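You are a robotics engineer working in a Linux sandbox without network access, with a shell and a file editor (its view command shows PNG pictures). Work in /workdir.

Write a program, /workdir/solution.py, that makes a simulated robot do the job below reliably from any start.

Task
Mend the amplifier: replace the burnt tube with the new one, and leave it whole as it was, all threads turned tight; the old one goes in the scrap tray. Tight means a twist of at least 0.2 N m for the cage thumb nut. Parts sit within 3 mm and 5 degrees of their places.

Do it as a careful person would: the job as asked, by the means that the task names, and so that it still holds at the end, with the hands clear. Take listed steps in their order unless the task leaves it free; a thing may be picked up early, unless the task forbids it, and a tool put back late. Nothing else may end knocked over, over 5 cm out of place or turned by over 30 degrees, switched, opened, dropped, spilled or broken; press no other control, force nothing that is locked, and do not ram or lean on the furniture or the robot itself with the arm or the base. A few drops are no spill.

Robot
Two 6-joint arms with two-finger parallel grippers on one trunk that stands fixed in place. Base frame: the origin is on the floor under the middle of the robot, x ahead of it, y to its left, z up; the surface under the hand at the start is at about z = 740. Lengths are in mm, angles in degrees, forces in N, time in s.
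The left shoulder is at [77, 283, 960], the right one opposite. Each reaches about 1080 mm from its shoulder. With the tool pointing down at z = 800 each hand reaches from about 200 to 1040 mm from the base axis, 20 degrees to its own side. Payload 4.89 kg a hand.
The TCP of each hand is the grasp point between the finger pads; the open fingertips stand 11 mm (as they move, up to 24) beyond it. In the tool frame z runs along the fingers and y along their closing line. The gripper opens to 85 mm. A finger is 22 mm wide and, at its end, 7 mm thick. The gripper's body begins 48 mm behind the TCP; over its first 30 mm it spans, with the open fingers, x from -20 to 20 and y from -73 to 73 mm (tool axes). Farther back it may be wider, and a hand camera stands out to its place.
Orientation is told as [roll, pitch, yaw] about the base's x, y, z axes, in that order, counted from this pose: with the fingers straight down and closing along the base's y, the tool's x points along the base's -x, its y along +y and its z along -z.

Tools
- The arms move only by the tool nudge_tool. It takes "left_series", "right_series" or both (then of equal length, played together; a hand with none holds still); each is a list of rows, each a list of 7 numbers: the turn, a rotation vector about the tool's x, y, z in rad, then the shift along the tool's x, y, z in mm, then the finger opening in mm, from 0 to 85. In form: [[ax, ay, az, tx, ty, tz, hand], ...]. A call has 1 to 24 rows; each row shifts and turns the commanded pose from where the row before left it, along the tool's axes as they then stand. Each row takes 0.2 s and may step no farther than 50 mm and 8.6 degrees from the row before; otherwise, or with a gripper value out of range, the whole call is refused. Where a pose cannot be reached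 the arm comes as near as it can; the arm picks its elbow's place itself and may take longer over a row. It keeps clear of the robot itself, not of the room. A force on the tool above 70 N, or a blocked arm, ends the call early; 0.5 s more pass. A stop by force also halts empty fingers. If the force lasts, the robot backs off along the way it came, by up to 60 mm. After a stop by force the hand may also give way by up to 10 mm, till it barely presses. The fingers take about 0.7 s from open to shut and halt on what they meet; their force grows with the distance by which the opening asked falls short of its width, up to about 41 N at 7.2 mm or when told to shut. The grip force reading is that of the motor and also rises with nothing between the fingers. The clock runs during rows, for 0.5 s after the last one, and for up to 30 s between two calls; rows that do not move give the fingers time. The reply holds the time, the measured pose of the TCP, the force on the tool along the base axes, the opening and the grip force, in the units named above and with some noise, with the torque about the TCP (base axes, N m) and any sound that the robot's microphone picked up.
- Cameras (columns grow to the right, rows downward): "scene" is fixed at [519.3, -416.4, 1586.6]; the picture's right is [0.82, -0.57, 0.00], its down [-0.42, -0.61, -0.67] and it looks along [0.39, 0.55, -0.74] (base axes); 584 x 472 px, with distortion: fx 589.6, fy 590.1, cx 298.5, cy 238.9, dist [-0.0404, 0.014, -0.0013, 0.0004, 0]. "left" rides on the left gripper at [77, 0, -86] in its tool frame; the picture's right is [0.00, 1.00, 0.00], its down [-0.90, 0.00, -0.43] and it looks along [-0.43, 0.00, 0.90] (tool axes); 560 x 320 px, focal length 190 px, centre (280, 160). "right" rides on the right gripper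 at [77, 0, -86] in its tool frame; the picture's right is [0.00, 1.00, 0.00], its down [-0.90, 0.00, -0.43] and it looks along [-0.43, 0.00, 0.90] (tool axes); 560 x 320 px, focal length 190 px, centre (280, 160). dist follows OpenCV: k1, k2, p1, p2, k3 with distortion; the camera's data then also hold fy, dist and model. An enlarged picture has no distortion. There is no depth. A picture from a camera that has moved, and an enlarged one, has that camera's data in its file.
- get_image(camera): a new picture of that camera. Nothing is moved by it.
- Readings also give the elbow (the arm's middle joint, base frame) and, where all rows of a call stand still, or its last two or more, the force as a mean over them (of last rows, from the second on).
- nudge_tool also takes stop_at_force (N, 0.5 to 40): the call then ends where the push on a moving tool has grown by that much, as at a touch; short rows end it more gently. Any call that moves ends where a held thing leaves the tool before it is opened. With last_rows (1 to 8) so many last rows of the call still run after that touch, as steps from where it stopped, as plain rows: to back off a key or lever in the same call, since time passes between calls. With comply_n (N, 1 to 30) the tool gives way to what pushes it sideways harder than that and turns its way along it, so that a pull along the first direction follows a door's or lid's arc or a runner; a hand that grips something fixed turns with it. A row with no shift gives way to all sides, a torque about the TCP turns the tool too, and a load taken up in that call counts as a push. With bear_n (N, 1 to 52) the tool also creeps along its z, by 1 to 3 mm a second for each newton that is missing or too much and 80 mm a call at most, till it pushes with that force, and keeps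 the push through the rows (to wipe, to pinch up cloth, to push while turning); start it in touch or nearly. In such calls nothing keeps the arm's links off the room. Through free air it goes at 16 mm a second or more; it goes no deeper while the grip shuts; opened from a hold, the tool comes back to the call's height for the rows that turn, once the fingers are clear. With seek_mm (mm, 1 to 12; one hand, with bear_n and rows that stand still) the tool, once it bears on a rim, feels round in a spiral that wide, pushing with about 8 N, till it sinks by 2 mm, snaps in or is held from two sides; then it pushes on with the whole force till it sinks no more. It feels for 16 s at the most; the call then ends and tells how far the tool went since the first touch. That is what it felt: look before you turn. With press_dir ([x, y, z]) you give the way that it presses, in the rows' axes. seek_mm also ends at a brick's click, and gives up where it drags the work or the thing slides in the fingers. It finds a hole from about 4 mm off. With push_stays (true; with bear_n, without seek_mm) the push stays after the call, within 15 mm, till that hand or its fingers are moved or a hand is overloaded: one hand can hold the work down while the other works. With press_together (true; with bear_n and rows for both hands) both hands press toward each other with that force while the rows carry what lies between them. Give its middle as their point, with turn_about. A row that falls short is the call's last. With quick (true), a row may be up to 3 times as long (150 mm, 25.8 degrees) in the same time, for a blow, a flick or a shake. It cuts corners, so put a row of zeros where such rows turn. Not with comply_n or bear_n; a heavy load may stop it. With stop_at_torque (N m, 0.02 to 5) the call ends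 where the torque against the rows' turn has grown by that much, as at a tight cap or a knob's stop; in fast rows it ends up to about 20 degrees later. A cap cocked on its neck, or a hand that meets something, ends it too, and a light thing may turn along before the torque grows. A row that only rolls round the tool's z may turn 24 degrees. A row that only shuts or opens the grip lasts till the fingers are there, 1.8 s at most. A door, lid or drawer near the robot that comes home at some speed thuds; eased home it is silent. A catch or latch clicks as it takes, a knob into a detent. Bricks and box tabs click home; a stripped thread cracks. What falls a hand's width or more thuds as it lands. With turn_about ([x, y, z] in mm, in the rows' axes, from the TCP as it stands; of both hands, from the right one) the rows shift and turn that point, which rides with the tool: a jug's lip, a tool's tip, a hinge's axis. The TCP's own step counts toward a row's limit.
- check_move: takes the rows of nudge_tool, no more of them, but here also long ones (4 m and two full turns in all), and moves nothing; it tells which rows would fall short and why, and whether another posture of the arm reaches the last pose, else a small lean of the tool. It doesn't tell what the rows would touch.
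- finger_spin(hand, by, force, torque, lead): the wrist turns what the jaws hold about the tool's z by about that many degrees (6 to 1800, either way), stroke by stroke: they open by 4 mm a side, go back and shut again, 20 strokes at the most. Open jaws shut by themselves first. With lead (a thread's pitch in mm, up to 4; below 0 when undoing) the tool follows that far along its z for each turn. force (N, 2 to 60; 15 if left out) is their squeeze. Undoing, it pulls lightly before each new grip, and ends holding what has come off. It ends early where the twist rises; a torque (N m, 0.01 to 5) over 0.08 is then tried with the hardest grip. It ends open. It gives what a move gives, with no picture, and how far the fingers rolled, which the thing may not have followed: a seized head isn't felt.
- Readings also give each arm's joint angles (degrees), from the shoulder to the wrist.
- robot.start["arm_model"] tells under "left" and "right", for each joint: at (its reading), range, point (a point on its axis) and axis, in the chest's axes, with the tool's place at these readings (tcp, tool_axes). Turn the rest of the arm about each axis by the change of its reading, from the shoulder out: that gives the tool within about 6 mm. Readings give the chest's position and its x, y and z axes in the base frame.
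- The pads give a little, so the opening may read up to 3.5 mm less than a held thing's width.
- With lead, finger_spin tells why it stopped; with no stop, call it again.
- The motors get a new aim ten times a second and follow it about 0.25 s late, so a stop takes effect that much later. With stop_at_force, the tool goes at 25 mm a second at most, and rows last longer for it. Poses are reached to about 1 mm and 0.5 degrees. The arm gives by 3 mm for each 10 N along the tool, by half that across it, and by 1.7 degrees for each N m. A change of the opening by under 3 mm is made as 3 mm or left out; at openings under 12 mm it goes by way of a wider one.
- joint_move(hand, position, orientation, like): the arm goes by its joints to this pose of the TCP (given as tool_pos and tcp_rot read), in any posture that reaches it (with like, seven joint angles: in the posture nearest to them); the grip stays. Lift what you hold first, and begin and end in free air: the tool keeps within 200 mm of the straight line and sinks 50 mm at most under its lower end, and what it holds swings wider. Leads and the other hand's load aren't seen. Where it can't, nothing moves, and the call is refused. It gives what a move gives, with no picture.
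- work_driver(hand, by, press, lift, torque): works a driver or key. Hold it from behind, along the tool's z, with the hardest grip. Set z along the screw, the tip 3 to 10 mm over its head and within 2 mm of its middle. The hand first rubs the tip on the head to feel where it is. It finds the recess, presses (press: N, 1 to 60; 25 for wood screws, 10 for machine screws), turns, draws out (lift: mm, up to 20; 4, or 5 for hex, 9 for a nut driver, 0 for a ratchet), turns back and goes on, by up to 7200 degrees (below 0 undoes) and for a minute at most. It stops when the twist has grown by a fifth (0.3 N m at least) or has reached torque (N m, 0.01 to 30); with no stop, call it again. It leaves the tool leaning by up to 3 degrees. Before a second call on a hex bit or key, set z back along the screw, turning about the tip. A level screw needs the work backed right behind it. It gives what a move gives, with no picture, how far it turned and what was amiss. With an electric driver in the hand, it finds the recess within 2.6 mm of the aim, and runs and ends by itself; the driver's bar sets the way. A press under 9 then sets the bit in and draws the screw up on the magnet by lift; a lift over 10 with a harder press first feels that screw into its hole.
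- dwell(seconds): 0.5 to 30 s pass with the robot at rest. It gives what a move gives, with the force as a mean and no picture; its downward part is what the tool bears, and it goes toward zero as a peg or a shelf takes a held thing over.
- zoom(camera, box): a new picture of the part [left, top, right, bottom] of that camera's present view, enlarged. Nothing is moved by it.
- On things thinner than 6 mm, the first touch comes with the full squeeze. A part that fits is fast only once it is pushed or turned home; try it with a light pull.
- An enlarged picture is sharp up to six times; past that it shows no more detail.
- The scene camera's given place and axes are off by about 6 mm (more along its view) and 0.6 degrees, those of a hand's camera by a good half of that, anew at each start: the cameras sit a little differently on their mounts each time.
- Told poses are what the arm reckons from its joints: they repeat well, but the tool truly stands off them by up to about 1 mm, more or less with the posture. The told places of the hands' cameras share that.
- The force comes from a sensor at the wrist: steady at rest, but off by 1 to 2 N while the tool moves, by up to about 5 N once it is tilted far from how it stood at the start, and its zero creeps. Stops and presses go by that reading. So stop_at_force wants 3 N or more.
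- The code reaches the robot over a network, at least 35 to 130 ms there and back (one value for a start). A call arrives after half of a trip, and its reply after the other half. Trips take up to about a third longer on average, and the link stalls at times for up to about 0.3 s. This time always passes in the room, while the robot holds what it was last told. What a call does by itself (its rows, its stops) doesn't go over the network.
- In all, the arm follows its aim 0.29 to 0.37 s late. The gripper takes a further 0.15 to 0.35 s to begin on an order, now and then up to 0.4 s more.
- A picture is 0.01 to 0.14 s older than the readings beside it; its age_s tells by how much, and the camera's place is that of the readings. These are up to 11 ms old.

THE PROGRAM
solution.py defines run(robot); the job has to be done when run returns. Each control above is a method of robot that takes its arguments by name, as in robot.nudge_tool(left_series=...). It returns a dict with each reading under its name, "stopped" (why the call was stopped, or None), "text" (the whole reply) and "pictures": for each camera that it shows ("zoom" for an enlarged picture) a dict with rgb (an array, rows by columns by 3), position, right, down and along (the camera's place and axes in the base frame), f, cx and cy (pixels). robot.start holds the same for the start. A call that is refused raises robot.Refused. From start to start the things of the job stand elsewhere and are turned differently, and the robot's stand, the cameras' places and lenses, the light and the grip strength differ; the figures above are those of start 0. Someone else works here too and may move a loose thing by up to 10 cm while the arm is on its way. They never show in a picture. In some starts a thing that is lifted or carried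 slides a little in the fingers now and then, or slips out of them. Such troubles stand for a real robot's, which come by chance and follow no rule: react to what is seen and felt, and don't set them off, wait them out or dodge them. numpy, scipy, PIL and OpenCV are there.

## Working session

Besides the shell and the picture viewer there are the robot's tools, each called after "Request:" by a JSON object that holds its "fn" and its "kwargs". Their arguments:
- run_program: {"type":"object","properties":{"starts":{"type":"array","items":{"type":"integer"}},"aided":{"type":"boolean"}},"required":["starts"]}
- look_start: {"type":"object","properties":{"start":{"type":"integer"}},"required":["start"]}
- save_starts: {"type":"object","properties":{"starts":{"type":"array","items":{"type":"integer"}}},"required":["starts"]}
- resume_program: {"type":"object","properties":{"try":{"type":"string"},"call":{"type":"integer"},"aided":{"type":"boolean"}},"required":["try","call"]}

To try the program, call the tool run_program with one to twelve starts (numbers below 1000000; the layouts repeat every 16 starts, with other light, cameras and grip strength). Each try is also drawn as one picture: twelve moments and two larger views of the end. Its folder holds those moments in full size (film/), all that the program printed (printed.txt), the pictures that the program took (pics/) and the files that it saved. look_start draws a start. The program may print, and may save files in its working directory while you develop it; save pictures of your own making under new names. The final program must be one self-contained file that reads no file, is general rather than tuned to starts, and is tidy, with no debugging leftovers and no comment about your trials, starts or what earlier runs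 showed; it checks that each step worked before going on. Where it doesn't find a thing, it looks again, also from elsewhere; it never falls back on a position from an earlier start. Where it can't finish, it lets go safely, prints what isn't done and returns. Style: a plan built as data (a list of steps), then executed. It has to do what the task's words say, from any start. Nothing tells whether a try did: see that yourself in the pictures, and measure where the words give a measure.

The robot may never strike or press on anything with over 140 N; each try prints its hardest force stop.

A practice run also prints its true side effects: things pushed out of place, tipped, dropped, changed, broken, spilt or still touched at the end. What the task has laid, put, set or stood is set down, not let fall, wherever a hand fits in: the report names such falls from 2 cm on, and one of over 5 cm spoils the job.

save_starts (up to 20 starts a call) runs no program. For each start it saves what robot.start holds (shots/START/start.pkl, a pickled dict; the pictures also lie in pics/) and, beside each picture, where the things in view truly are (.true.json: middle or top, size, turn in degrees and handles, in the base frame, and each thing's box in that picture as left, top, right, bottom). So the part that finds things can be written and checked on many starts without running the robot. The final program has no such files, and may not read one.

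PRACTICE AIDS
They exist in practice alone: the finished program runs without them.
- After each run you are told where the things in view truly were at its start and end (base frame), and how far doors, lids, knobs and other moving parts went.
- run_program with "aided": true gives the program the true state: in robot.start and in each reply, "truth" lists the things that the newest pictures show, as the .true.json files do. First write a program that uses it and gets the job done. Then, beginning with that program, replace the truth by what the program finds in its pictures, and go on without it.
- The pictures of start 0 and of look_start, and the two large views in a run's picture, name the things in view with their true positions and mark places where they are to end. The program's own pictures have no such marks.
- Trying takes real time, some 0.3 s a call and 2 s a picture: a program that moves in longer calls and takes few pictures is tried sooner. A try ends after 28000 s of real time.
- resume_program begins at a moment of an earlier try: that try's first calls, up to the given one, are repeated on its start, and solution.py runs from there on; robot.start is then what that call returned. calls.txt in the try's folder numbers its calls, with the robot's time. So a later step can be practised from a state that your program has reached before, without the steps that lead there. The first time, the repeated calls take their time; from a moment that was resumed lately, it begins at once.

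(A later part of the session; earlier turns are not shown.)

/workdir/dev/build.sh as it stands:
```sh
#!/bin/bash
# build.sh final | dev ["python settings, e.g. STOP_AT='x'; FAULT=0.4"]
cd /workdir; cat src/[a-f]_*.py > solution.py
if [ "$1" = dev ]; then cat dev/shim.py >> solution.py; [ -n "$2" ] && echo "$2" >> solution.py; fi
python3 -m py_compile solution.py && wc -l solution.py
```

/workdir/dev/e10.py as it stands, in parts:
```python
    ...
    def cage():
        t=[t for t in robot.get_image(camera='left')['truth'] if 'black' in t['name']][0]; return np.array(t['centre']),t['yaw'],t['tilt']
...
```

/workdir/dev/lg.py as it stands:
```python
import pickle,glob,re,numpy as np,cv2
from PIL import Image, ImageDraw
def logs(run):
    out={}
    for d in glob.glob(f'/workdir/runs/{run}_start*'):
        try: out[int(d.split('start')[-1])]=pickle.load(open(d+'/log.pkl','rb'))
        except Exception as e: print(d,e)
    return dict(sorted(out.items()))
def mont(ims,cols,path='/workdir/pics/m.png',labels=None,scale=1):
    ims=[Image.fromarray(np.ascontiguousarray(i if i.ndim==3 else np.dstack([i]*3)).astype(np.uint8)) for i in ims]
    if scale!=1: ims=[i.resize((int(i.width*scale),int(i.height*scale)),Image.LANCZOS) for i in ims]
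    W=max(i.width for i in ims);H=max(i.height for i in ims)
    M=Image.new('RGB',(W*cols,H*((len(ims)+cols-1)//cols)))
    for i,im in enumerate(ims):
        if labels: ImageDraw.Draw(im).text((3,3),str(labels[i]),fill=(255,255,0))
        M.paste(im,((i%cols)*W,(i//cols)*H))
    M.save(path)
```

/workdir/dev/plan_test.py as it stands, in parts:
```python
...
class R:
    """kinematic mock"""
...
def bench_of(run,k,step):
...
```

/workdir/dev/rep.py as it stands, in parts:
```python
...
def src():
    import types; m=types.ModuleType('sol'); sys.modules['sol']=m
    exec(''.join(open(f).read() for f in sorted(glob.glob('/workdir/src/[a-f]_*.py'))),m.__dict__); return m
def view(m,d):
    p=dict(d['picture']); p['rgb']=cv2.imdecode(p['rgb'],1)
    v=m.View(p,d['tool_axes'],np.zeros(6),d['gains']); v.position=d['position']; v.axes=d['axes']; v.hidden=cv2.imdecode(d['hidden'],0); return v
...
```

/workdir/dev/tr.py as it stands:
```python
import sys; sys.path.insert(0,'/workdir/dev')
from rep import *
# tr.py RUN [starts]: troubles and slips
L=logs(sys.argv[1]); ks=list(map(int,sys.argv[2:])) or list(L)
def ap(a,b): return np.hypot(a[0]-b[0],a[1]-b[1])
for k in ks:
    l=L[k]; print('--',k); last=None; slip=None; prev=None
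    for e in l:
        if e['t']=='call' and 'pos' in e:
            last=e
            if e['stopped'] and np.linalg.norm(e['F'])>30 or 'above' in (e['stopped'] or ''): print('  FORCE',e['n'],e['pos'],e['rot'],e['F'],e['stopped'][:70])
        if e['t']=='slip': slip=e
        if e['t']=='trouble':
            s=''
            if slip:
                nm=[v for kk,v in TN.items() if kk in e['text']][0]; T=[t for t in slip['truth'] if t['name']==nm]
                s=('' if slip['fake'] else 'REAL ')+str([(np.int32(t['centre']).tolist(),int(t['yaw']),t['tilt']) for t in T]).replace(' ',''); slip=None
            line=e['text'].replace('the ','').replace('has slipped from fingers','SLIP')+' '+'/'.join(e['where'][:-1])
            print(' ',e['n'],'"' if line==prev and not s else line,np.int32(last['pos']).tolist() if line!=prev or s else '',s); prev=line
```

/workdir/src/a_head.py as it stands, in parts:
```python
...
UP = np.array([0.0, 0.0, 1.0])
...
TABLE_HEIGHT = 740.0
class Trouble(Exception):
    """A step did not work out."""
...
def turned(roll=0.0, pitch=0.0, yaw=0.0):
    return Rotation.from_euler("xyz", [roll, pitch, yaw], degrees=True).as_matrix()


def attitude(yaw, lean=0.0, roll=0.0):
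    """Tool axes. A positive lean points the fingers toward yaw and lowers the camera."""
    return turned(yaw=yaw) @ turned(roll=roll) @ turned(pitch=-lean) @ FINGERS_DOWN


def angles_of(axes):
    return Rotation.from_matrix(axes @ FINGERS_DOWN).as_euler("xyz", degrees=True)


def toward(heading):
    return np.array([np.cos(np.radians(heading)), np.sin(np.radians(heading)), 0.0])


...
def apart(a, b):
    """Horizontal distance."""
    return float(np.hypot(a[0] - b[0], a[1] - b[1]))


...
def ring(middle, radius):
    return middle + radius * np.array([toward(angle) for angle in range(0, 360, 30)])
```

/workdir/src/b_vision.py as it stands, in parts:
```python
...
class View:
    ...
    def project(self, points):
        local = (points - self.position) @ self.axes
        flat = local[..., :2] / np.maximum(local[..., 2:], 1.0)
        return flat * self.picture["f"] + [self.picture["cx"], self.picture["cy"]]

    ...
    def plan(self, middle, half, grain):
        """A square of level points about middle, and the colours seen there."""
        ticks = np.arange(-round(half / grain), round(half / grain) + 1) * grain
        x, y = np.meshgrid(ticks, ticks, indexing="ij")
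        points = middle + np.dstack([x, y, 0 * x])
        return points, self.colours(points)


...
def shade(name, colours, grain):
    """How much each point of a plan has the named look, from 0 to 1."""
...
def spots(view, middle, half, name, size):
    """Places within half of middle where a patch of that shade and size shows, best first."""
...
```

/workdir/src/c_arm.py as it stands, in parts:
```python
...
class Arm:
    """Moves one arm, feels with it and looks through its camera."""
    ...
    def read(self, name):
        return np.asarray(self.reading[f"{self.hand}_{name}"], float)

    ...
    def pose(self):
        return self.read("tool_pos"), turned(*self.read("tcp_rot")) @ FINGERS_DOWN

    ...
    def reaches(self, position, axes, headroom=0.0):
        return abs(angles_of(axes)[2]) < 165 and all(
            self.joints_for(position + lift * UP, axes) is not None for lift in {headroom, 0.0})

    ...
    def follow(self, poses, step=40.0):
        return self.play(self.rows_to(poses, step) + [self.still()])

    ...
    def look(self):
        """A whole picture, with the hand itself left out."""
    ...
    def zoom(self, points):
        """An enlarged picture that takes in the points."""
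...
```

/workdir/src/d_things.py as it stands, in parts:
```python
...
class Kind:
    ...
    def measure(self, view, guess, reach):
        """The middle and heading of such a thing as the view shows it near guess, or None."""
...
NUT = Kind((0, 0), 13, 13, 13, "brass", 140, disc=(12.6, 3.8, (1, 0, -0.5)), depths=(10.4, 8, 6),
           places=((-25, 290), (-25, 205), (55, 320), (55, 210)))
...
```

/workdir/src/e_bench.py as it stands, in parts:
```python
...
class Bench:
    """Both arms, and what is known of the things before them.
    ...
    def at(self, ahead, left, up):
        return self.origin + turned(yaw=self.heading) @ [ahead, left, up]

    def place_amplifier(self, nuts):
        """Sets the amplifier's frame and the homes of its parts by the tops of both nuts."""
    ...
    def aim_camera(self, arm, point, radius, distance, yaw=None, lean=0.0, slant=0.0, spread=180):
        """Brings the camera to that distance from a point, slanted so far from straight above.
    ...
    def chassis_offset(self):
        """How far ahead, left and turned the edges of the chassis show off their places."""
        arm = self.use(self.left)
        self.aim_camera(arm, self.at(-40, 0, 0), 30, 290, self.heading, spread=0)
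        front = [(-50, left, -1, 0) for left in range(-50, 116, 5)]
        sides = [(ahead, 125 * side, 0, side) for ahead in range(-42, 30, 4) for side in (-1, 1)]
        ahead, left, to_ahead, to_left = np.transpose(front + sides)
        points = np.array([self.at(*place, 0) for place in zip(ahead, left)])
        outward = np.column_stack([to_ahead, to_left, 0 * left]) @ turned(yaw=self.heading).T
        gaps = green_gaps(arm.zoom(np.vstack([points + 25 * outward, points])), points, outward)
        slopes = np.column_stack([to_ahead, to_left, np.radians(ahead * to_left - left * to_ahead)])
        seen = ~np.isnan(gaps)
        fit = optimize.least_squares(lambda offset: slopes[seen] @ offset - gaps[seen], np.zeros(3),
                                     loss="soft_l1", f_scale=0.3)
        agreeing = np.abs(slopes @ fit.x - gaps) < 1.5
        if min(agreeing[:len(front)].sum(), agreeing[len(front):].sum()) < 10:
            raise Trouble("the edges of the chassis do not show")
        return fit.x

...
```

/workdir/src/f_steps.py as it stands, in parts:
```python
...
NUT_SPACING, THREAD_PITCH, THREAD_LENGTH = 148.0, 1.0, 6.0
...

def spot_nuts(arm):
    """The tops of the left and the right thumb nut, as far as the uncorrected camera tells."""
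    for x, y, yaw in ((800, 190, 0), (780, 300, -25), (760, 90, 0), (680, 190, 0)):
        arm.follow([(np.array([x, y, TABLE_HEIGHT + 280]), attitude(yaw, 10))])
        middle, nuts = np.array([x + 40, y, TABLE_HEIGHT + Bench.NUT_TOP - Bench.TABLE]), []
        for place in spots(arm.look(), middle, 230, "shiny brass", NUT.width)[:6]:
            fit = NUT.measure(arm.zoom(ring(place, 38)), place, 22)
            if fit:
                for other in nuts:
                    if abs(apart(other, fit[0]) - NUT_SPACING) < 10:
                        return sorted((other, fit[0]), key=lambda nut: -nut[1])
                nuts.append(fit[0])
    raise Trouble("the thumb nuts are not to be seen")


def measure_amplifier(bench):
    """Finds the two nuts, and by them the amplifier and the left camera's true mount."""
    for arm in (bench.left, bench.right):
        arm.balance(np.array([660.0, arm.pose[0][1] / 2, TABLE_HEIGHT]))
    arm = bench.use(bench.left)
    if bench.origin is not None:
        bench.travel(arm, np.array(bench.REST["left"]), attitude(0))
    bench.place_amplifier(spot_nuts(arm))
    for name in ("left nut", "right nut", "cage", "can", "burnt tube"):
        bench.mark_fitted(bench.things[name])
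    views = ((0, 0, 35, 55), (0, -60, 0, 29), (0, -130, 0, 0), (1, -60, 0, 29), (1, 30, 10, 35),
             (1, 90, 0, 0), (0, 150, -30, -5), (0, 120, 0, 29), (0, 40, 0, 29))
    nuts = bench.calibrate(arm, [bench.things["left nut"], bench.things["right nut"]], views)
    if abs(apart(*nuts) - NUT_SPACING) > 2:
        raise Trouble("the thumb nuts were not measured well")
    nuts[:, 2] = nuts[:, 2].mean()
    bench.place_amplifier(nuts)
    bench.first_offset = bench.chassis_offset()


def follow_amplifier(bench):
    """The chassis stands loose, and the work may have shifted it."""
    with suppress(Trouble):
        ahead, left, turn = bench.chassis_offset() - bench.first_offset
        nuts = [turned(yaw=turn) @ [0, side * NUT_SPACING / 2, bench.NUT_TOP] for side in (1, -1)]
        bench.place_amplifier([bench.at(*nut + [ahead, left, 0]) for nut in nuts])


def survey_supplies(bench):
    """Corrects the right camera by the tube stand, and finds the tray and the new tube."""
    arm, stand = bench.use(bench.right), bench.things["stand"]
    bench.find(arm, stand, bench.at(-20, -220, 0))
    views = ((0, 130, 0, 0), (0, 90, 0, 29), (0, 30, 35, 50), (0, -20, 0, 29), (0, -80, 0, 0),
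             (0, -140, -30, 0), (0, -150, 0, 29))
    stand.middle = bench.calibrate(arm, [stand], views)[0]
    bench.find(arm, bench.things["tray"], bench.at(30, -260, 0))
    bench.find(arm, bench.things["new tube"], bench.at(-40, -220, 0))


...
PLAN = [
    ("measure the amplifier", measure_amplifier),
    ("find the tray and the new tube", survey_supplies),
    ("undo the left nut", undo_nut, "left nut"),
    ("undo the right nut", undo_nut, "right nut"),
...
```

```bash
cd /workdir; python3 dev/tr.py 021; cat dev/rep.py; cat dev/v.py
```

```text
-- 16
  23 left hand finds no room to get there measure_amplifier/_o/chassis_offset/aim_camera [875, 220, 931] 
  46 "  
  69 "  
  92 "  
  115 "  
  138 "  
  161 "  
  184 "  
  208 "  
  232 "  
-- 17
  23 left hand finds no room to get there measure_amplifier/_o/chassis_offset/aim_camera [877, 221, 931] 
  46 "  
  69 "  
  92 "  
  115 "  
  138 "  
  161 "  
  184 "  
  207 "  
  231 "  
-- 18
-- 19
-- 20
  25 left hand finds no room to get there measure_amplifier/_o/chassis_offset/aim_camera [869, 217, 930] 
  58 thumb nuts are not to be seen measure_amplifier [680, 191, 1019] 
  91 "  
  124 "  
  157 "  
  190 "  
  223 "  
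  256 "  
  289 "  
  323 "  
-- 21
  23 left hand finds no room to get there measure_amplifier/_o/chassis_offset/aim_camera [871, 214, 930] 
-- 22
  23 left hand finds no room to get there measure_amplifier/_o/chassis_offset/aim_camera [871, 216, 930] 
  46 "  
  69 "  
  92 "  
  115 "  
  138 "  
  162 "  
  185 "  
  208 "  
  231 "  
-- 26
-- 27
  24 left hand finds no room to get there measure_amplifier/_o/chassis_offset/aim_camera [878, 213, 930] 
  47 "  
  70 "  
  93 "  
  116 "  
  140 "  
  163 "  
  187 "  
  211 "  
  236 "  
-- 28
  164 fingers missed new tube fetch_new_tube/fetch/pick_anyhow/pick [743, -60, 802] 
-- 29
-- 31
import sys,pickle,glob,re,numpy as np,cv2
sys.path.insert(0,'/workdir/dev')
from lg import *
S={}
exec(''.join(open(f).read() for f in sorted(glob.glob('/workdir/src/[a-f]_*.py'))),S) if False else None
def src():
    import types; m=types.ModuleType('sol'); sys.modules['sol']=m
    exec(''.join(open(f).read() for f in sorted(glob.glob('/workdir/src/[a-f]_*.py'))),m.__dict__); return m
def view(m,d):
    p=dict(d['picture']); p['rgb']=cv2.imdecode(p['rgb'],1)
    v=m.View(p,d['tool_axes'],np.zeros(6),d['gains']); v.position=d['position']; v.axes=d['axes']; v.hidden=cv2.imdecode(d['hidden'],0); return v
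TN={'NUT':'cage thumb nut','NUT_ON_EDGE':'cage thumb nut','CAGE':'black tube cage','CAGE_ON_SIDE':'black tube cage','CAN':'red screening can','CAN_LYING':'red screening can','TRAY':'amp scrap','BURNT_TUBE':'burnt tube','NEW_TUBE':'new tube','left nut':'cage thumb nut','right nut':'cage thumb nut','cage':'black tube cage','can':'red screening can','tray':'amp scrap','burnt tube':'burnt tube','new tube':'new tube'}
def true_of(e):
    c=[t for t in (e['truth'] or []) if t['name']==TN.get(e['name'])]
    if not c: return None
    return min(c,key=lambda t:np.linalg.norm(np.array(t.get('centre',t.get('top')))[:2]-e['guess'][:2]))
def calls(l,a=0,b=1e9):
    for e in l:
        if not a<=e['n']<=b: continue
        if e['t']=='step': print('==',e['what'],e['clock'])
        elif e['t']=='call' and 'pos' in e: print(e['n'],e['clock'],e['hand'][0],list(e['args'].values()),e['pos'],e['rot'],'F',e['F'],'T',e['T'][2],'w',e['w'],(e['stopped'] or '')[:60],' '.join(e['extra'])[:100])
        elif e['t']=='measure':
            t=true_of(e); print('   measure',e['name'],e['guess'].round(1),'->',None if e['raw'] is None else [np.round(x,2) for x in e['raw']],'ok' if e['out'] else 'NONE',t and (t.get('centre',t.get('top')),t['yaw'],t.get('tilt')))
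        elif e['t']=='spots': print('   spots',e['args'][2],[p[:2].round() for p in e['out'][:4]])
        elif e['t']=='slip': print('   SLIP'); [print('      ',t['name'],t.get('centre',t.get('top')),t['yaw'],t.get('tilt')) for t in e['truth']]
        elif e['t']=='trouble': print('   TROUBLE',e['text'],'/'.join(e['where']))
        elif e['t']=='cal': print('   cal',e['hand'],e['mount'].round(2),e['marks'].round(2).tolist(),e['count'])
if __name__=='__main__':
    L=logs(sys.argv[1]); calls(L[int(sys.argv[2])],*map(float,sys.argv[3:]))
import sys; sys.path.insert(0,'/workdir/dev')
from rep import *
# v.py RUN START n1 n2 ... : pictures of these calls
m=src(); l=logs(sys.argv[1])[int(sys.argv[2])]; ims=[];labs=[]
for n in map(int,sys.argv[3:]):
    e=[e for e in l if e['n']>=n and 'view' in e][0]; v=view(m,e['view'])
    im=np.array(v.picture['rgb']); im=cv2.resize(im,(560,int(560*im.shape[0]/im.shape[1]))); ims.append(im); labs.append(f"{e['n']} {e['t']} {e.get('name','')}")
mont(ims,2 if len(ims)<5 else 3,labels=labs,scale=1 if len(ims)<5 else .75)
```

```bash
cd /workdir; python3 dev/rep.py 021 20 0 60 | cut -c1-200 | grep -v "^[0-9]" | head -70
```

```text
== measure the amplifier 0
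   spots shiny brass [array([866., 214.]), array([856.,  31.]), array([882., -14.]), array([864.,  66.])]
   measure NUT [865.5 214.  886. ] -> [array([866.31, 214.  , 886.  ]), np.float64(12.83)] ok ([870.0, 214.0, 879.0], -90.0, 0)
   measure NUT [856.5  31.  886. ] -> None NONE ([870.0, 66.0, 879.0], -90.0, 0)
   measure NUT [882. -14. 886.] -> [array([863.56,   6.16, 886.  ]), np.float64(13.29)] ok ([870.0, 66.0, 879.0], -90.0, 0)
   measure NUT [864.   65.5 886. ] -> [array([864.9 ,  65.65, 886.  ]), np.float64(12.87)] ok ([870.0, 66.0, 879.0], -90.0, 0)
   measure NUT [866.3 214.  886. ] -> [array([863.08, 213.6 , 886.  ]), np.float64(12.23)] ok ([870.0, 214.0, 879.0], -90.0, 0)
   measure NUT [866.3 214.  886. ] -> [array([868.03, 217.62, 886.  ]), np.float64(12.89)] ok ([870.0, 214.0, 879.0], -90.0, 0)
   measure NUT [866.3 214.  886. ] -> [array([874.02, 217.79, 886.  ]), np.float64(12.58)] ok ([870.0, 214.0, 879.0], -90.0, 0)
   measure NUT [864.9  65.6 886. ] -> [array([867.88,  69.54, 886.  ]), np.float64(12.95)] ok ([870.0, 66.0, 879.0], -90.0, 0)
   measure NUT [864.9  65.6 886. ] -> [array([865.9 ,  63.11, 886.  ]), np.float64(12.74)] ok ([870.0, 66.0, 879.0], -90.0, 0)
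   measure NUT [864.9  65.6 886. ] -> [array([870.04,  60.31, 886.  ]), np.float64(12.63)] ok ([870.0, 66.0, 879.0], -90.0, 0)
   measure NUT [866.3 214.  886. ] -> [array([874.22, 212.13, 886.  ]), np.float64(12.84)] ok ([870.0, 214.0, 879.0], -90.0, 0)
   measure NUT [866.3 214.  886. ] -> [array([873.01, 210.09, 886.  ]), np.float64(12.57)] ok ([870.0, 214.0, 879.0], -90.0, 0)
   measure NUT [866.3 214.  886. ] -> [array([867.47, 210.35, 886.  ]), np.float64(12.88)] ok ([870.0, 214.0, 879.0], -90.0, 0)
   cal left [-4.81  0.06  1.91  0.02 -0.18 -0.29] [[870.52, 213.8, 885.84], [870.14, 65.79, 885.84]] 9
   TROUBLE the left hand finds no room to get there measure_amplifier/_o/chassis_offset/aim_camera/choose
   spots shiny brass [array([870., 216.]), array([866.,  32.]), array([892., -12.]), array([932., 420.])]
   measure NUT [870.  215.5 886. ] -> [array([871.33, 214.58, 886.  ]), np.float64(12.76)] ok ([870.0, 214.0, 879.0], -90.0, 0)
   measure NUT [865.5  32.5 886. ] -> [array([868.24,  11.36, 886.  ]), np.float64(13.54)] ok ([870.0, 66.0, 879.0], -90.0, 0)
   measure NUT [892.5 -12.5 886. ] -> [array([871.11,   7.73, 886.  ]), np.float64(13.75)] ok ([870.0, 66.0, 879.0], -90.0, 0)
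   measure NUT [931.5 419.5 886. ] -> None NONE ([870.0, 214.0, 879.0], -90.0, 0)
   measure NUT [748.5 325.  886. ] -> None NONE ([870.0, 214.0, 879.0], -90.0, 0)
   measure NUT [718.5 -39.5 886. ] -> None NONE ([870.0, 66.0, 879.0], -90.0, 0)
   spots shiny brass [array([871., 214.]), array([744., 417.]), array([760., 458.]), array([949., 428.])]
   measure NUT [871.  214.5 886. ] -> [array([871.78, 214.33, 886.  ]), np.float64(12.92)] ok ([870.0, 214.0, 879.0], -90.0, 0)
   measure NUT [743.5 417.  886. ] -> None NONE ([870.0, 214.0, 879.0], -90.0, 0)
   measure NUT [760.  457.5 886. ] -> None NONE ([870.0, 214.0, 879.0], -90.0, 0)
   measure NUT [949.  427.5 886. ] -> None NONE ([870.0, 214.0, 879.0], -90.0, 0)
   measure NUT [614.5 135.  886. ] -> None NONE ([870.0, 66.0, 879.0], -90.0, 0)
   measure NUT [745.  319.5 886. ] -> None NONE ([870.0, 214.0, 879.0], -90.0, 0)
   spots shiny brass [array([870.,  66.]), array([840., -57.]), array([824.,   4.]), array([857.,  20.])]
   measure NUT [870.5  66.  886. ] -> [array([871.58,  66.64, 886.  ]), np.float64(12.87)] ok ([870.0, 66.0, 879.0], -90.0, 0)
   measure NUT [840.5 -57.  886. ] -> [array([851.54, -35.6 , 886.  ]), np.float64(13.76)] ok ([870.0, 66.0, 879.0], -90.0, 0)
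   measure NUT [824.    4.5 886. ] -> None NONE ([870.0, 66.0, 879.0], -90.0, 0)
   measure NUT [857.   19.5 886. ] -> None NONE ([870.0, 66.0, 879.0], -90.0, 0)
   measure NUT [788.  -3. 886.] -> [array([788.76,  -2.56, 886.  ]), np.float64(12.5)] ok ([870.0, 66.0, 879.0], -90.0, 0)
   measure NUT [672.5 255.  886. ] -> None NONE ([870.0, 214.0, 879.0], -90.0, 0)
   spots shiny brass [array([810., -22.]), array([812., 420.]), array([759.,  36.]), array([766., 406.])]
   measure NUT [810.  -21.5 886. ] -> None NONE ([870.0, 66.0, 879.0], -90.0, 0)
   measure NUT [811.5 419.5 886. ] -> None NONE ([870.0, 214.0, 879.0], -90.0, 0)
   measure NUT [759.   35.5 886. ] -> [array([759.05,  34.82, 886.  ]), np.float64(12.51)] ok ([870.0, 66.0, 879.0], -90.0, 0)
   measure NUT [766.5 406.  886. ] -> None NONE ([870.0, 214.0, 879.0], -90.0, 0)
   measure NUT [594. 307. 886.] -> None NONE ([870.0, 214.0, 879.0], -90.0, 0)
   measure NUT [700.5 299.5 886. ] -> None NONE ([870.0, 214.0, 879.0], -90.0, 0)
   TROUBLE the thumb nuts are not to be seen measure_amplifier/spot_nuts
```

```bash
cd /workdir; cat > dev/off.py <<'E'
import sys; sys.path.insert(0,'/workdir/dev')
from rep import *
m=src()
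for k,l in logs(sys.argv[1]).items():
    first=None
    for i,e in enumerate(l):
        if e['t']=='offset':
            g=l[i-1]; T={t['name']:t for t in e['truth'] or []}
            c=T.get('amplifier chassis'); 
            if first is None: first=e['out']
            d=e['out']-first; o=e['origin']+m.turned(yaw=e['heading'])@[d[0],d[1],0]
            tr=None
            if c: cc=np.array(c.get('centre',c.get('middle'))); tr=(cc-25*m.toward(c['yaw']+90))[:2].round(1),c['yaw']
            print(k,e['n'],'off',e['out'].round(2),'->',o[:2].round(1),round(e['heading']+d[2],2),'true',tr,'cam',g['view']['position'].round(),'nan',int(np.isnan(g['out']).sum()))
E
python3 dev/off.py 021
```

```text
18 25 off [-1.24  0.05 -0.21] -> [869.9 140.8] -0.07 true (array([870., 140.]), -90.0) cam [ 833.  148. 1092.] nan 1
18 172 off [-1.4   0.7  -0.16] -> [869.7 141.5] -0.03 true (array([870., 140.]), -90.0) cam [ 832.  147. 1095.] nan 1
18 188 off [-0.91 -0.07 -0.19] -> [870.  141.3] -0.01 true (array([870., 140.]), -90.0) cam [ 834.  149. 1092.] nan 0
18 205 off [-1.27 -0.03 -0.22] -> [870.  141.3] -0.02 true (array([870., 140.]), -90.0) cam [ 833.  148. 1092.] nan 0
19 25 off [-0.36 -0.98 -0.05] -> [869.8 190. ] 0.1 true (array([870., 190.]), -90.0) cam [ 825.  194. 1096.] nan 4
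19 167 off [-4.16 -0.43 -0.1 ] -> [866.  190.5] 0.05 true (array([866., 190.]), -90.0) cam [ 825.  191. 1097.] nan 0
19 183 off [-0.41 -1.01 -0.08] -> [866.  190.5] 0.02 true (array([866., 190.]), -90.0) cam [ 822.  190. 1097.] nan 0
19 200 off [-0.06 -0.94  0.02] -> [866.3 190.5] 0.08 true (array([866., 190.]), -90.0) cam [ 821.  191. 1096.] nan 0
21 48 off [-1.34 -0.77  0.02] -> [869.6 138.6] -0.06 true (array([870., 140.]), -90.0) cam [ 834.  137. 1084.] nan 3
21 190 off [-3.88  0.14 -0.05] -> [867.1 139.6] -0.13 true (array([868., 140.]), -90.0) cam [ 833.  137. 1084.] nan 0
21 213 off [-1.46 -1.15 -0.  ] -> [867.  139.2] -0.14 true (array([868., 140.]), -90.0) cam [ 829.  139. 1084.] nan 0
21 231 off [-1.21 -0.95 -0.04] -> [867.1 139. ] -0.2 true (array([868., 140.]), -90.0) cam [ 831.  137. 1084.] nan 0
26 25 off [-1.91 -0.22 -0.18] -> [870.3 140.3] 0.11 true (array([870., 140.]), -90.0) cam [ 831.  143. 1088.] nan 0
26 172 off [-2.95  0.8  -0.61] -> [869.2 141.3] -0.33 true (array([869., 140.]), -90.0) cam [ 832.  142. 1087.] nan 1
26 191 off [-1.85 -0.25 -0.21] -> [869.3 141.3] -0.36 true (array([869., 140.]), -90.0) cam [ 830.  143. 1088.] nan 0
26 207 off [-1.74 -0.04 -0.18] -> [869.5 141.5] -0.36 true (array([869., 140.]), -90.0) cam [ 831.  144. 1087.] nan 0
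28 25 off [-2.07 -1.4  -0.43] -> [869.4 140.5] 0.0 true (array([870., 140.]), -90.0) cam [ 826.  138. 1092.] nan 0
28 168 off [-2.43 -0.82 -0.43] -> [869.  141.1] -0.0 true (array([870., 140.]), -90.0) cam [ 828.  139. 1091.] nan 0
28 190 off [-2.27 -1.58 -0.35] -> [868.8 141. ] 0.08 true (array([870., 140.]), -90.0) cam [ 826.  138. 1092.] nan 0
28 205 off [-1.93 -1.18 -0.49] -> [869.  141.2] 0.02 true (array([870., 140.]), -90.0) cam [ 825.  141. 1092.] nan 0
28 222 off [-1.99 -1.41 -0.36] -> [869.1 141.2] 0.09 true (array([870., 140.]), -90.0) cam [ 826.  137. 1092.] nan 0
29 25 off [-0.25 -0.86 -0.29] -> [869.8 139.9] 0.04 true (array([870., 140.]), -90.0) cam [ 829.  137. 1092.] nan 0
29 168 off [-0.32 -0.97 -0.25] -> [869.8 139.8] 0.07 true (array([870., 140.]), -90.0) cam [ 829.  137. 1093.] nan 0
29 184 off [-0.39 -0.67 -0.24] -> [869.6 140. ] 0.12 true (array([870., 140.]), -90.0) cam [ 828.  138. 1092.] nan 0
29 202 off [-0.03 -0.98 -0.3 ] -> [869.8 139.9] 0.11 true (array([870., 140.]), -90.0) cam [ 830.  138. 1092.] nan 0
31 26 off [-0.18 -0.15  0.07] -> [870.3 140.6] 0.01 true (array([870., 140.]), -90.0) cam [ 831.  141. 1087.] nan 0
31 169 off [ 0.03 -0.26  0.02] -> [870.5 140.5] -0.05 true (array([870., 140.]), -90.0) cam [ 831.  141. 1086.] nan 0
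```

```bash
cd /workdir; cat > dev/t1.py <<'E'
import sys; sys.path.insert(0,'/workdir/dev')
from rep import *
m=src(); l=logs('021')[20]; ims=[]
for e in [e for e in l if e['t']=='spots'][:4]:
    v=view(m,e['view']); im=np.array(v.picture['rgb']).copy()
    for i,p in enumerate(e['out'][:8]):
        q=v.project(p); cv2.putText(im,str(i),(int(q[0])+6,int(q[1])),0,.4,(255,0,0),1)
    ims.append(im)
mont(ims,2)
E
python3 dev/t1.py
```

```text
(no output)
```

View /workdir/pics/m.png

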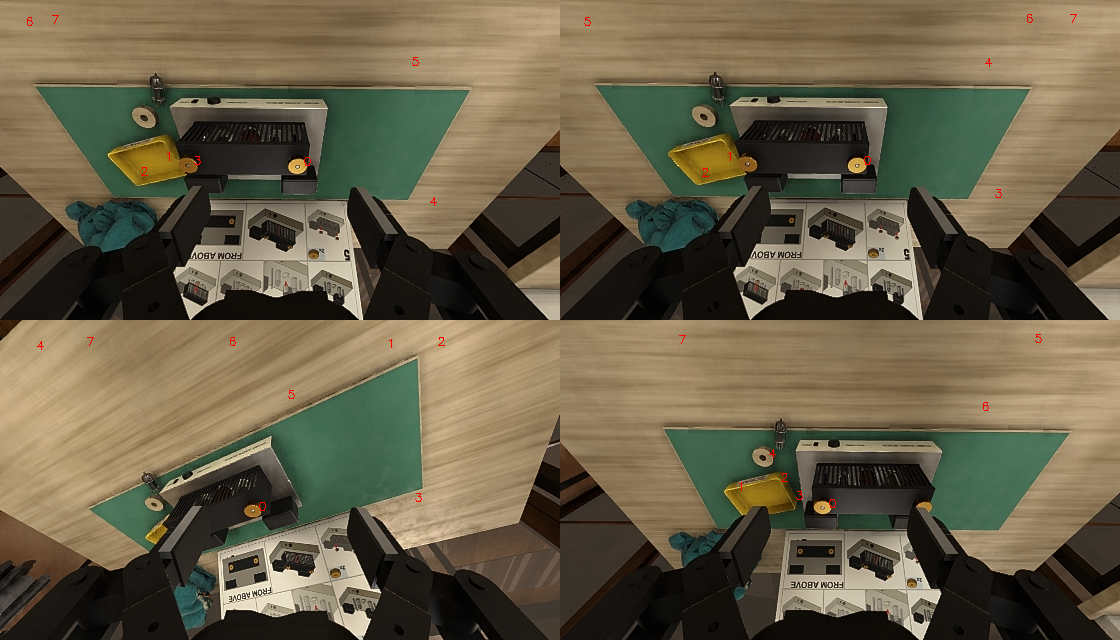

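```bash
cd /workdir; cat > dev/t2.py <<'E'
import sys; sys.path.insert(0,'/workdir/dev')
from plan_test import *
import glob,os
for d in sorted(glob.glob('/workdir/shots/*'),key=lambda p:int(os.path.basename(p)))[:24]:
    k=int(os.path.basename(d)); r=R(k); a=m.Arm(r,'left'); out=[]
    for yaw,lean,roll in((0,0,0),(0,6,0),(30,0,0),(0,0,-12),(0,0,12),(30,6,0)):
        ax=m.attitude(yaw,lean,roll); best=0
        for dist in range(200,400,5):
            cam=np.array([830,140,800+dist])
            if a.reaches(cam-ax@a.CAMERA,ax): best=dist
        out.append(best)
    print(k,out, np.round(r.start['chest position']))
# black check
for run in ('016','017','018','021'):
    vals=[]
    for k,l in logs(run).items():
        e=[e for e in l if e['t']=='spots'][0]; v=view(m,e['view'])
        c=[x for x in l if x['t']=='cal'][0]['marks']; mid=c.mean(0)-13*m.UP
        pts,col=v.plan(mid,150,3); b=m.shade('black',col,3); vals.append(round(float(b[48:53,42:59].mean()),2))
    print(run,vals)
E
python3 dev/t2.py
```

```text
0 [210, 265, 280, 250, 0, 310] [ -0.  -0. 960.]
1 [210, 265, 280, 250, 0, 310] [  0.   0. 960.]
2 [210, 265, 280, 250, 0, 310] [  0.  -0. 960.]
3 [210, 265, 280, 250, 0, 310] [  0.  -0. 960.]
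4 [210, 265, 280, 250, 0, 310] [ -0.   0. 960.]
5 [210, 265, 280, 250, 0, 310] [  0.  -0. 960.]
6 [210, 265, 280, 250, 0, 310] [ -0.   0. 960.]
7 [210, 265, 280, 250, 0, 310] [ -0.  -0. 960.]
8 [210, 265, 280, 250, 0, 310] [ -0.  -0. 960.]
9 [210, 265, 280, 250, 0, 310] [  0.  -0. 960.]
10 [210, 265, 280, 250, 0, 310] [ -0.   0. 960.]
11 [210, 265, 275, 250, 0, 310] [ -0.   0. 960.]
12 [210, 265, 280, 250, 0, 310] [ -0.   0. 960.]
13 [210, 265, 280, 250, 0, 310] [  0.  -0. 960.]
14 [210, 265, 280, 250, 0, 310] [ -0.  -0. 960.]
15 [210, 265, 280, 250, 0, 310] [ -0.  -0. 960.]
016 [0.23, 0.94, 0.03, 0.64, 0.02, 0.08, 0.36, 0.87, 0.01, 0.76, 0.29, 0.22]
017 [0.13, 0.94, 0.37, 0.4, 0.01, 0.76, 0.29, 0.23, 0.64, 0.48, 0.16, 0.41]
018 [0.66, 0.09, 0.62, 0.0, 0.06, 0.24, 0.01, 0.05, 0.74, 0.4, 0.44, 0.18]
021 [0.57, 0.9, 0.27, 0.0, 0.67, 0.41, 0.22, 0.42, 0.28, 0.61, 0.43, 0.02]
```

```bash
cd /workdir; cat > dev/t2.py <<'E'
import sys; sys.path.insert(0,'/workdir/dev')
from plan_test import *
for run in ('016','017','018','021'):
    vals=[]
    for k,l in logs(run).items():
        e=[e for e in l if e['t']=='spots'][0]; v=view(m,e['view'])
        c=[x for x in l if x['t']=='cal'][0]['marks']; mid=c.mean(0)-13*m.UP
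        pts,col=v.plan(mid,15,3); vals.append(np.median(col.reshape(-1,3),0).astype(int).tolist())
    print(run,str(vals).replace(' ',''))
E
python3 dev/t2.py
```

```text
016 [[55,53,53],[40,37,37],[55,53,55],[36,34,34],[82,81,87],[70,67,67],[45,43,43],[39,34,34],[77,74,76],[41,37,37],[59,58,60],[51,48,47]]
017 [[62,60,60],[39,36,36],[48,46,47],[53,51,53],[76,74,76],[41,37,37],[59,58,61],[58,54,54],[38,38,38],[50,46,45],[79,75,77],[53,50,49]]
018 [[37,35,36],[66,63,65],[46,44,47],[91,88,90],[78,76,79],[51,49,50],[59,57,58],[68,67,71],[33,32,33],[49,45,44],[54,51,52],[61,60,63]]
021 [[46,44,44],[33,30,30],[56,52,51],[83,81,80],[41,38,37],[44,40,40],[58,54,54],[48,45,47],[49,47,49],[46,44,45],[51,50,52],[72,69,71]]
```

```bash
cd /workdir; python3 - <<'E'
p='src/f_steps.py'; s=open(p).read()
a=s.index("def spot_nuts"); b=s.index("def measure_amplifier")
s=s[:a]+'''def cage_between(view, one, other):
    """Whether two discs lie as the thumb nuts do, at both ends of the dark top of the cage."""
    colours = view.plan((one + other) / 2 - NUT.height * UP, 15, 3)[1]
    colour = np.median(colours.reshape(-1, 3), axis=0)
    return abs(apart(one, other) - NUT_SPACING) < 10 and 0 < colour.max() < 120 and np.ptp(colour) < 20


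def spot_nuts(arm):
    """The tops of the left and the right thumb nut, as far as the uncorrected camera tells."""
    discs = []
    for x, y, lean in ((800, 190, 10), (820, 110, 22), (820, 270, 22), (700, 190, 10)):
        arm.follow([(np.array([x, y, TABLE_HEIGHT + 280]), attitude(0, lean))])
        view, middle = arm.look(), np.array([x + 40, y, TABLE_HEIGHT + Bench.NUT_TOP - Bench.TABLE])
        for place in spots(view, middle, 230, "shiny brass", NUT.width)[:6]:
            fit = NUT.measure(arm.zoom(ring(place, 38)), place, 22)
            if fit:
                for other in discs:
                    if cage_between(view, other, fit[0]):
                        return sorted((other, fit[0]), key=lambda nut: -nut[1])
                discs.append(fit[0])
    raise Trouble("the thumb nuts are not to be seen")


'''+s[b:]
open(p,'w').write(s)
p='src/e_bench.py'; s=open(p).read()
old="self.aim_camera(arm, self.at(-40, 0, 0), 30, 290, self.heading, spread=0)"
assert old in s
s=s.replace(old,"self.aim_camera(arm, self.at(-40, 0, 0), 18, 270, self.heading, lean=8, spread=30)")
open(p,'w').write(s)
E
cat > dev/t3.py <<'E'
import sys; sys.path.insert(0,'/workdir/dev')
from plan_test import *
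for k in (0,1,3):
  for dx,dy,mnt in((0,0,0),(5,-5,0),(12,0,0),(-10,0,0),(0,100,0),(0,0,1),(0,0,-1)):
    b=bench_of('016',14,'undo the left nut'); b.origin=np.array([870+dx,140+dy,800.]); b.left.mount=mnt*np.array([8,0,5,0,1.,0])
    b.aim_camera(b.left, b.at(-40, 0, 0), 18, 270, b.heading, lean=8, spread=30)
    print(dx,dy,mnt,b.left.pose[0].round(),m.angles_of(b.left.pose[1]).round())
  break
E
python3 dev/t3.py; python3 dev/rep.py 021 19 40 170 | cut -c1-170 | grep -v "^   " | awk '/take off the cage/,/lay the burnt/' | head -40
```

```text
0 0 0 [918. 140. 996.] [-0. -8. -0.]
5 -5 0 [911. 179. 996.] [-0. -8. 30.]
12 0 0 [918. 184. 996.] [-0. -8. 30.]
-10 0 0 [908. 140. 996.] [-0. -8. -0.]
0 100 0 [918. 240. 996.] [-0. -8. -0.]
0 0 1 [918. 140. 996.] [-0. -8. -0.]
0 0 -1 [918. 140. 996.] [-0. -8. -0.]
== take off the cage 284.3
106 287.8 l [14] [869.0, 189.6, 904.2] [-0.1, -0.1, 89.9] F [0.2, 0.8, 0.2] T -0.02 w 76.3  
107 290.2 l [9, 5] [868.8, 189.7, 867.7] [-0.1, 0.0, 89.9] F [-0.4, 0.5, 0.8] T 0.02 w 76.3  
108 292.3 l [1] [869.0, 189.7, 868.0] [-0.2, -0.1, 89.9] F [-0.1, -0.4, 0.5] T -0.06 w 52.0  
109 294.6 l [8, 12.0] [869.2, 190.0, 899.9] [-0.2, 0.0, 89.9] F [-0.3, 0.2, -2.0] T -0.01 w 52.0  
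110 299.6 l [21] [684.6, 419.8, 844.0] [-0.1, 0.0, 89.9] F [0.6, -0.1, -2.0] T -0.01 w 52.0  
111 302.5 l [14, 4.0] [685.0, 419.6, 808.2] [-0.1, 0.0, 89.9] F [-0.4, 0.2, -1.6] T 0.0 w 52.0 stopped in row 11 (left hand): the force on the tool changed 
112 303.7 l [1] [685.0, 419.6, 808.4] [-0.1, 0.0, 89.4] F [-0.2, 0.2, 0.5] T 0.02 w 76.3  
113 305.4 l [5] [684.1, 419.4, 853.2] [-0.1, 0.0, 89.4] F [0.1, 0.3, -0.1] T -0.01 w 76.3  
== take off the screening can 305.4
114 309.6 l [17] [867.7, 189.3, 895.4] [-0.1, -0.1, 89.9] F [-0.2, 0.2, 0.4] T -0.01 w 42.4  
115 310.6 l [2] [869.5, 189.9, 895.5] [-0.2, -0.1, 89.9] F [-0.2, -0.1, -0.1] T 0.01 w 42.4  
116 313.1 l [9, 5] [869.8, 190.0, 859.8] [-0.1, -0.1, 89.9] F [-0.1, 0.6, 0.5] T 0.02 w 42.0  
117 314.6 l [1] [870.1, 190.0, 860.1] [-0.2, -0.1, 89.9] F [1.4, -0.1, 0.6] T 0.0 w 28.1  
118 316.9 l [8, 40] [868.5, 189.5, 892.8] [0.2, -0.1, 89.9] F [-5.3, 0.2, -2.3] T -0.02 w 28.1  heard: pop
119 320.4 l [14] [734.6, 230.3, 833.9] [-0.2, -0.1, 89.9] F [-0.5, 0.3, -0.3] T -0.01 w 28.1  
120 323.3 l [14, 4.0] [734.3, 229.7, 798.7] [-0.2, -0.1, 89.9] F [0.2, 0.5, 0.6] T 0.03 w 28.1 stopped in row 11 (left hand): the force on the tool changed 
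121 324.6 l [1] [734.3, 229.7, 798.7] [-0.2, -0.1, 89.9] F [0.1, 0.3, 0.5] T 0.03 w 42.0  
122 326.3 l [5] [734.6, 229.3, 843.6] [-0.2, -0.1, 89.9] F [-0.1, 0.1, -0.6] T -0.02 w 42.0  
== pull the burnt tube 326.3
123 330.6 l [18] [829.2, 190.1, 864.6] [0.0, -44.9, -0.1] F [-0.2, 1.6, -1.2] T -0.13 w 30.0  
124 333.1 l [9, 5] [854.9, 189.4, 838.3] [0.0, -44.8, -0.1] F [-0.6, 1.8, -0.9] T -0.15 w 30.0  
125 334.8 l [1] [855.1, 190.0, 838.5] [0.1, -44.8, -0.1] F [-0.8, 4.7, -0.9] T -0.15 w 21.6  
126 337.1 l [8, 40] [855.2, 189.8, 870.3] [0.0, -44.8, -0.1] F [-0.3, 1.8, -2.2] T -0.17 w 21.6  heard: pop
127 342.2 l [22] [660.2, 60.5, 802.1] [-0.3, 45.3, 89.4] F [-0.9, -0.3, 1.2] T 0.06 w 21.6  
128 345.2 l [14, 4.0] [660.3, 60.4, 764.8] [-0.3, 45.3, 89.4] F [-0.9, -0.4, 1.8] T 0.11 w 21.6 stopped in row 12 (left hand): the force on the tool changed 
129 346.5 l [1] [660.3, 60.4, 764.8] [-0.3, 45.3, 89.4] F [-1.4, -0.3, 1.6] T 0.14 w 30.0  
130 347.9 l [4] [660.1, 92.0, 796.5] [-0.3, 45.3, 89.4] F [-1.0, -0.9, 1.4] T 0.07 w 30.0  
== lay the burnt tube in the scrap tray 347.9
```

```bash
cd /workdir; sed -i 's/self.aim_camera(arm, self.at(-40, 0, 0), 18, 270, self.heading, lean=8, spread=30)/self.aim_camera(arm, self.at(-44, 0, 0), 12, 270, self.heading, lean=10, spread=30)/' src/e_bench.py; sed -i 's/b.at(-40, 0, 0), 18, 270, b.heading, lean=8/b.at(-44, 0, 0), 12, 270, b.heading, lean=10/' dev/t3.py; python3 dev/t3.py; dev/build.sh dev
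```

```text
0 0 0 [917. 140. 999.] [  0. -10.  -0.]
5 -5 0 [922. 135. 999.] [  0. -10.  -0.]
12 0 0 [929. 140. 999.] [ -0. -10.  -0.]
-10 0 0 [907. 140. 999.] [  0. -10.  -0.]
0 100 0 [917. 240. 999.] [ -0. -10.  -0.]
0 0 1 [917. 140. 999.] [  0. -10.  -0.]
0 0 -1 [890. 177. 981.] [ 0.  2. 30.]
1551 solution.py
```

```bash
cd /workdir; python3 - <<'E'
p='src/f_steps.py'; s=open(p).read()
s=s.replace("""    bench.place_amplifier(nuts)
    bench.first_offset = bench.chassis_offset()
""","""    bench.place_amplifier(nuts)
""")
old=s[s.index("def follow_amplifier"):s.index("def survey_supplies")]
new='''def follow_amplifier(bench):
    """The chassis stands loose, and the work may have shifted it since its edges were first seen."""
    with suppress(Trouble):
        offset = bench.chassis_offset()
        if bench.first_offset is None:
            bench.first_offset = offset
        ahead, left, turn = offset - bench.first_offset
        nuts = [turned(yaw=turn) @ [0, side * NUT_SPACING / 2, bench.NUT_TOP] for side in (1, -1)]
        bench.place_amplifier([bench.at(*nut + [ahead, left, 0]) for nut in nuts])


'''
s=s.replace(old,new)
s=s.replace('''    ("measure the amplifier", measure_amplifier),
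''','''    ("measure the amplifier", measure_amplifier),
    ("note the edges of the chassis", follow_amplifier),
''')
open(p,'w').write(s)
E
dev/build.sh dev "FAULT=0.35; FAULT_ROWS=(1,18); FAULT_ONLY=['cage','nut']"
```

```text
1555 solution.py
```

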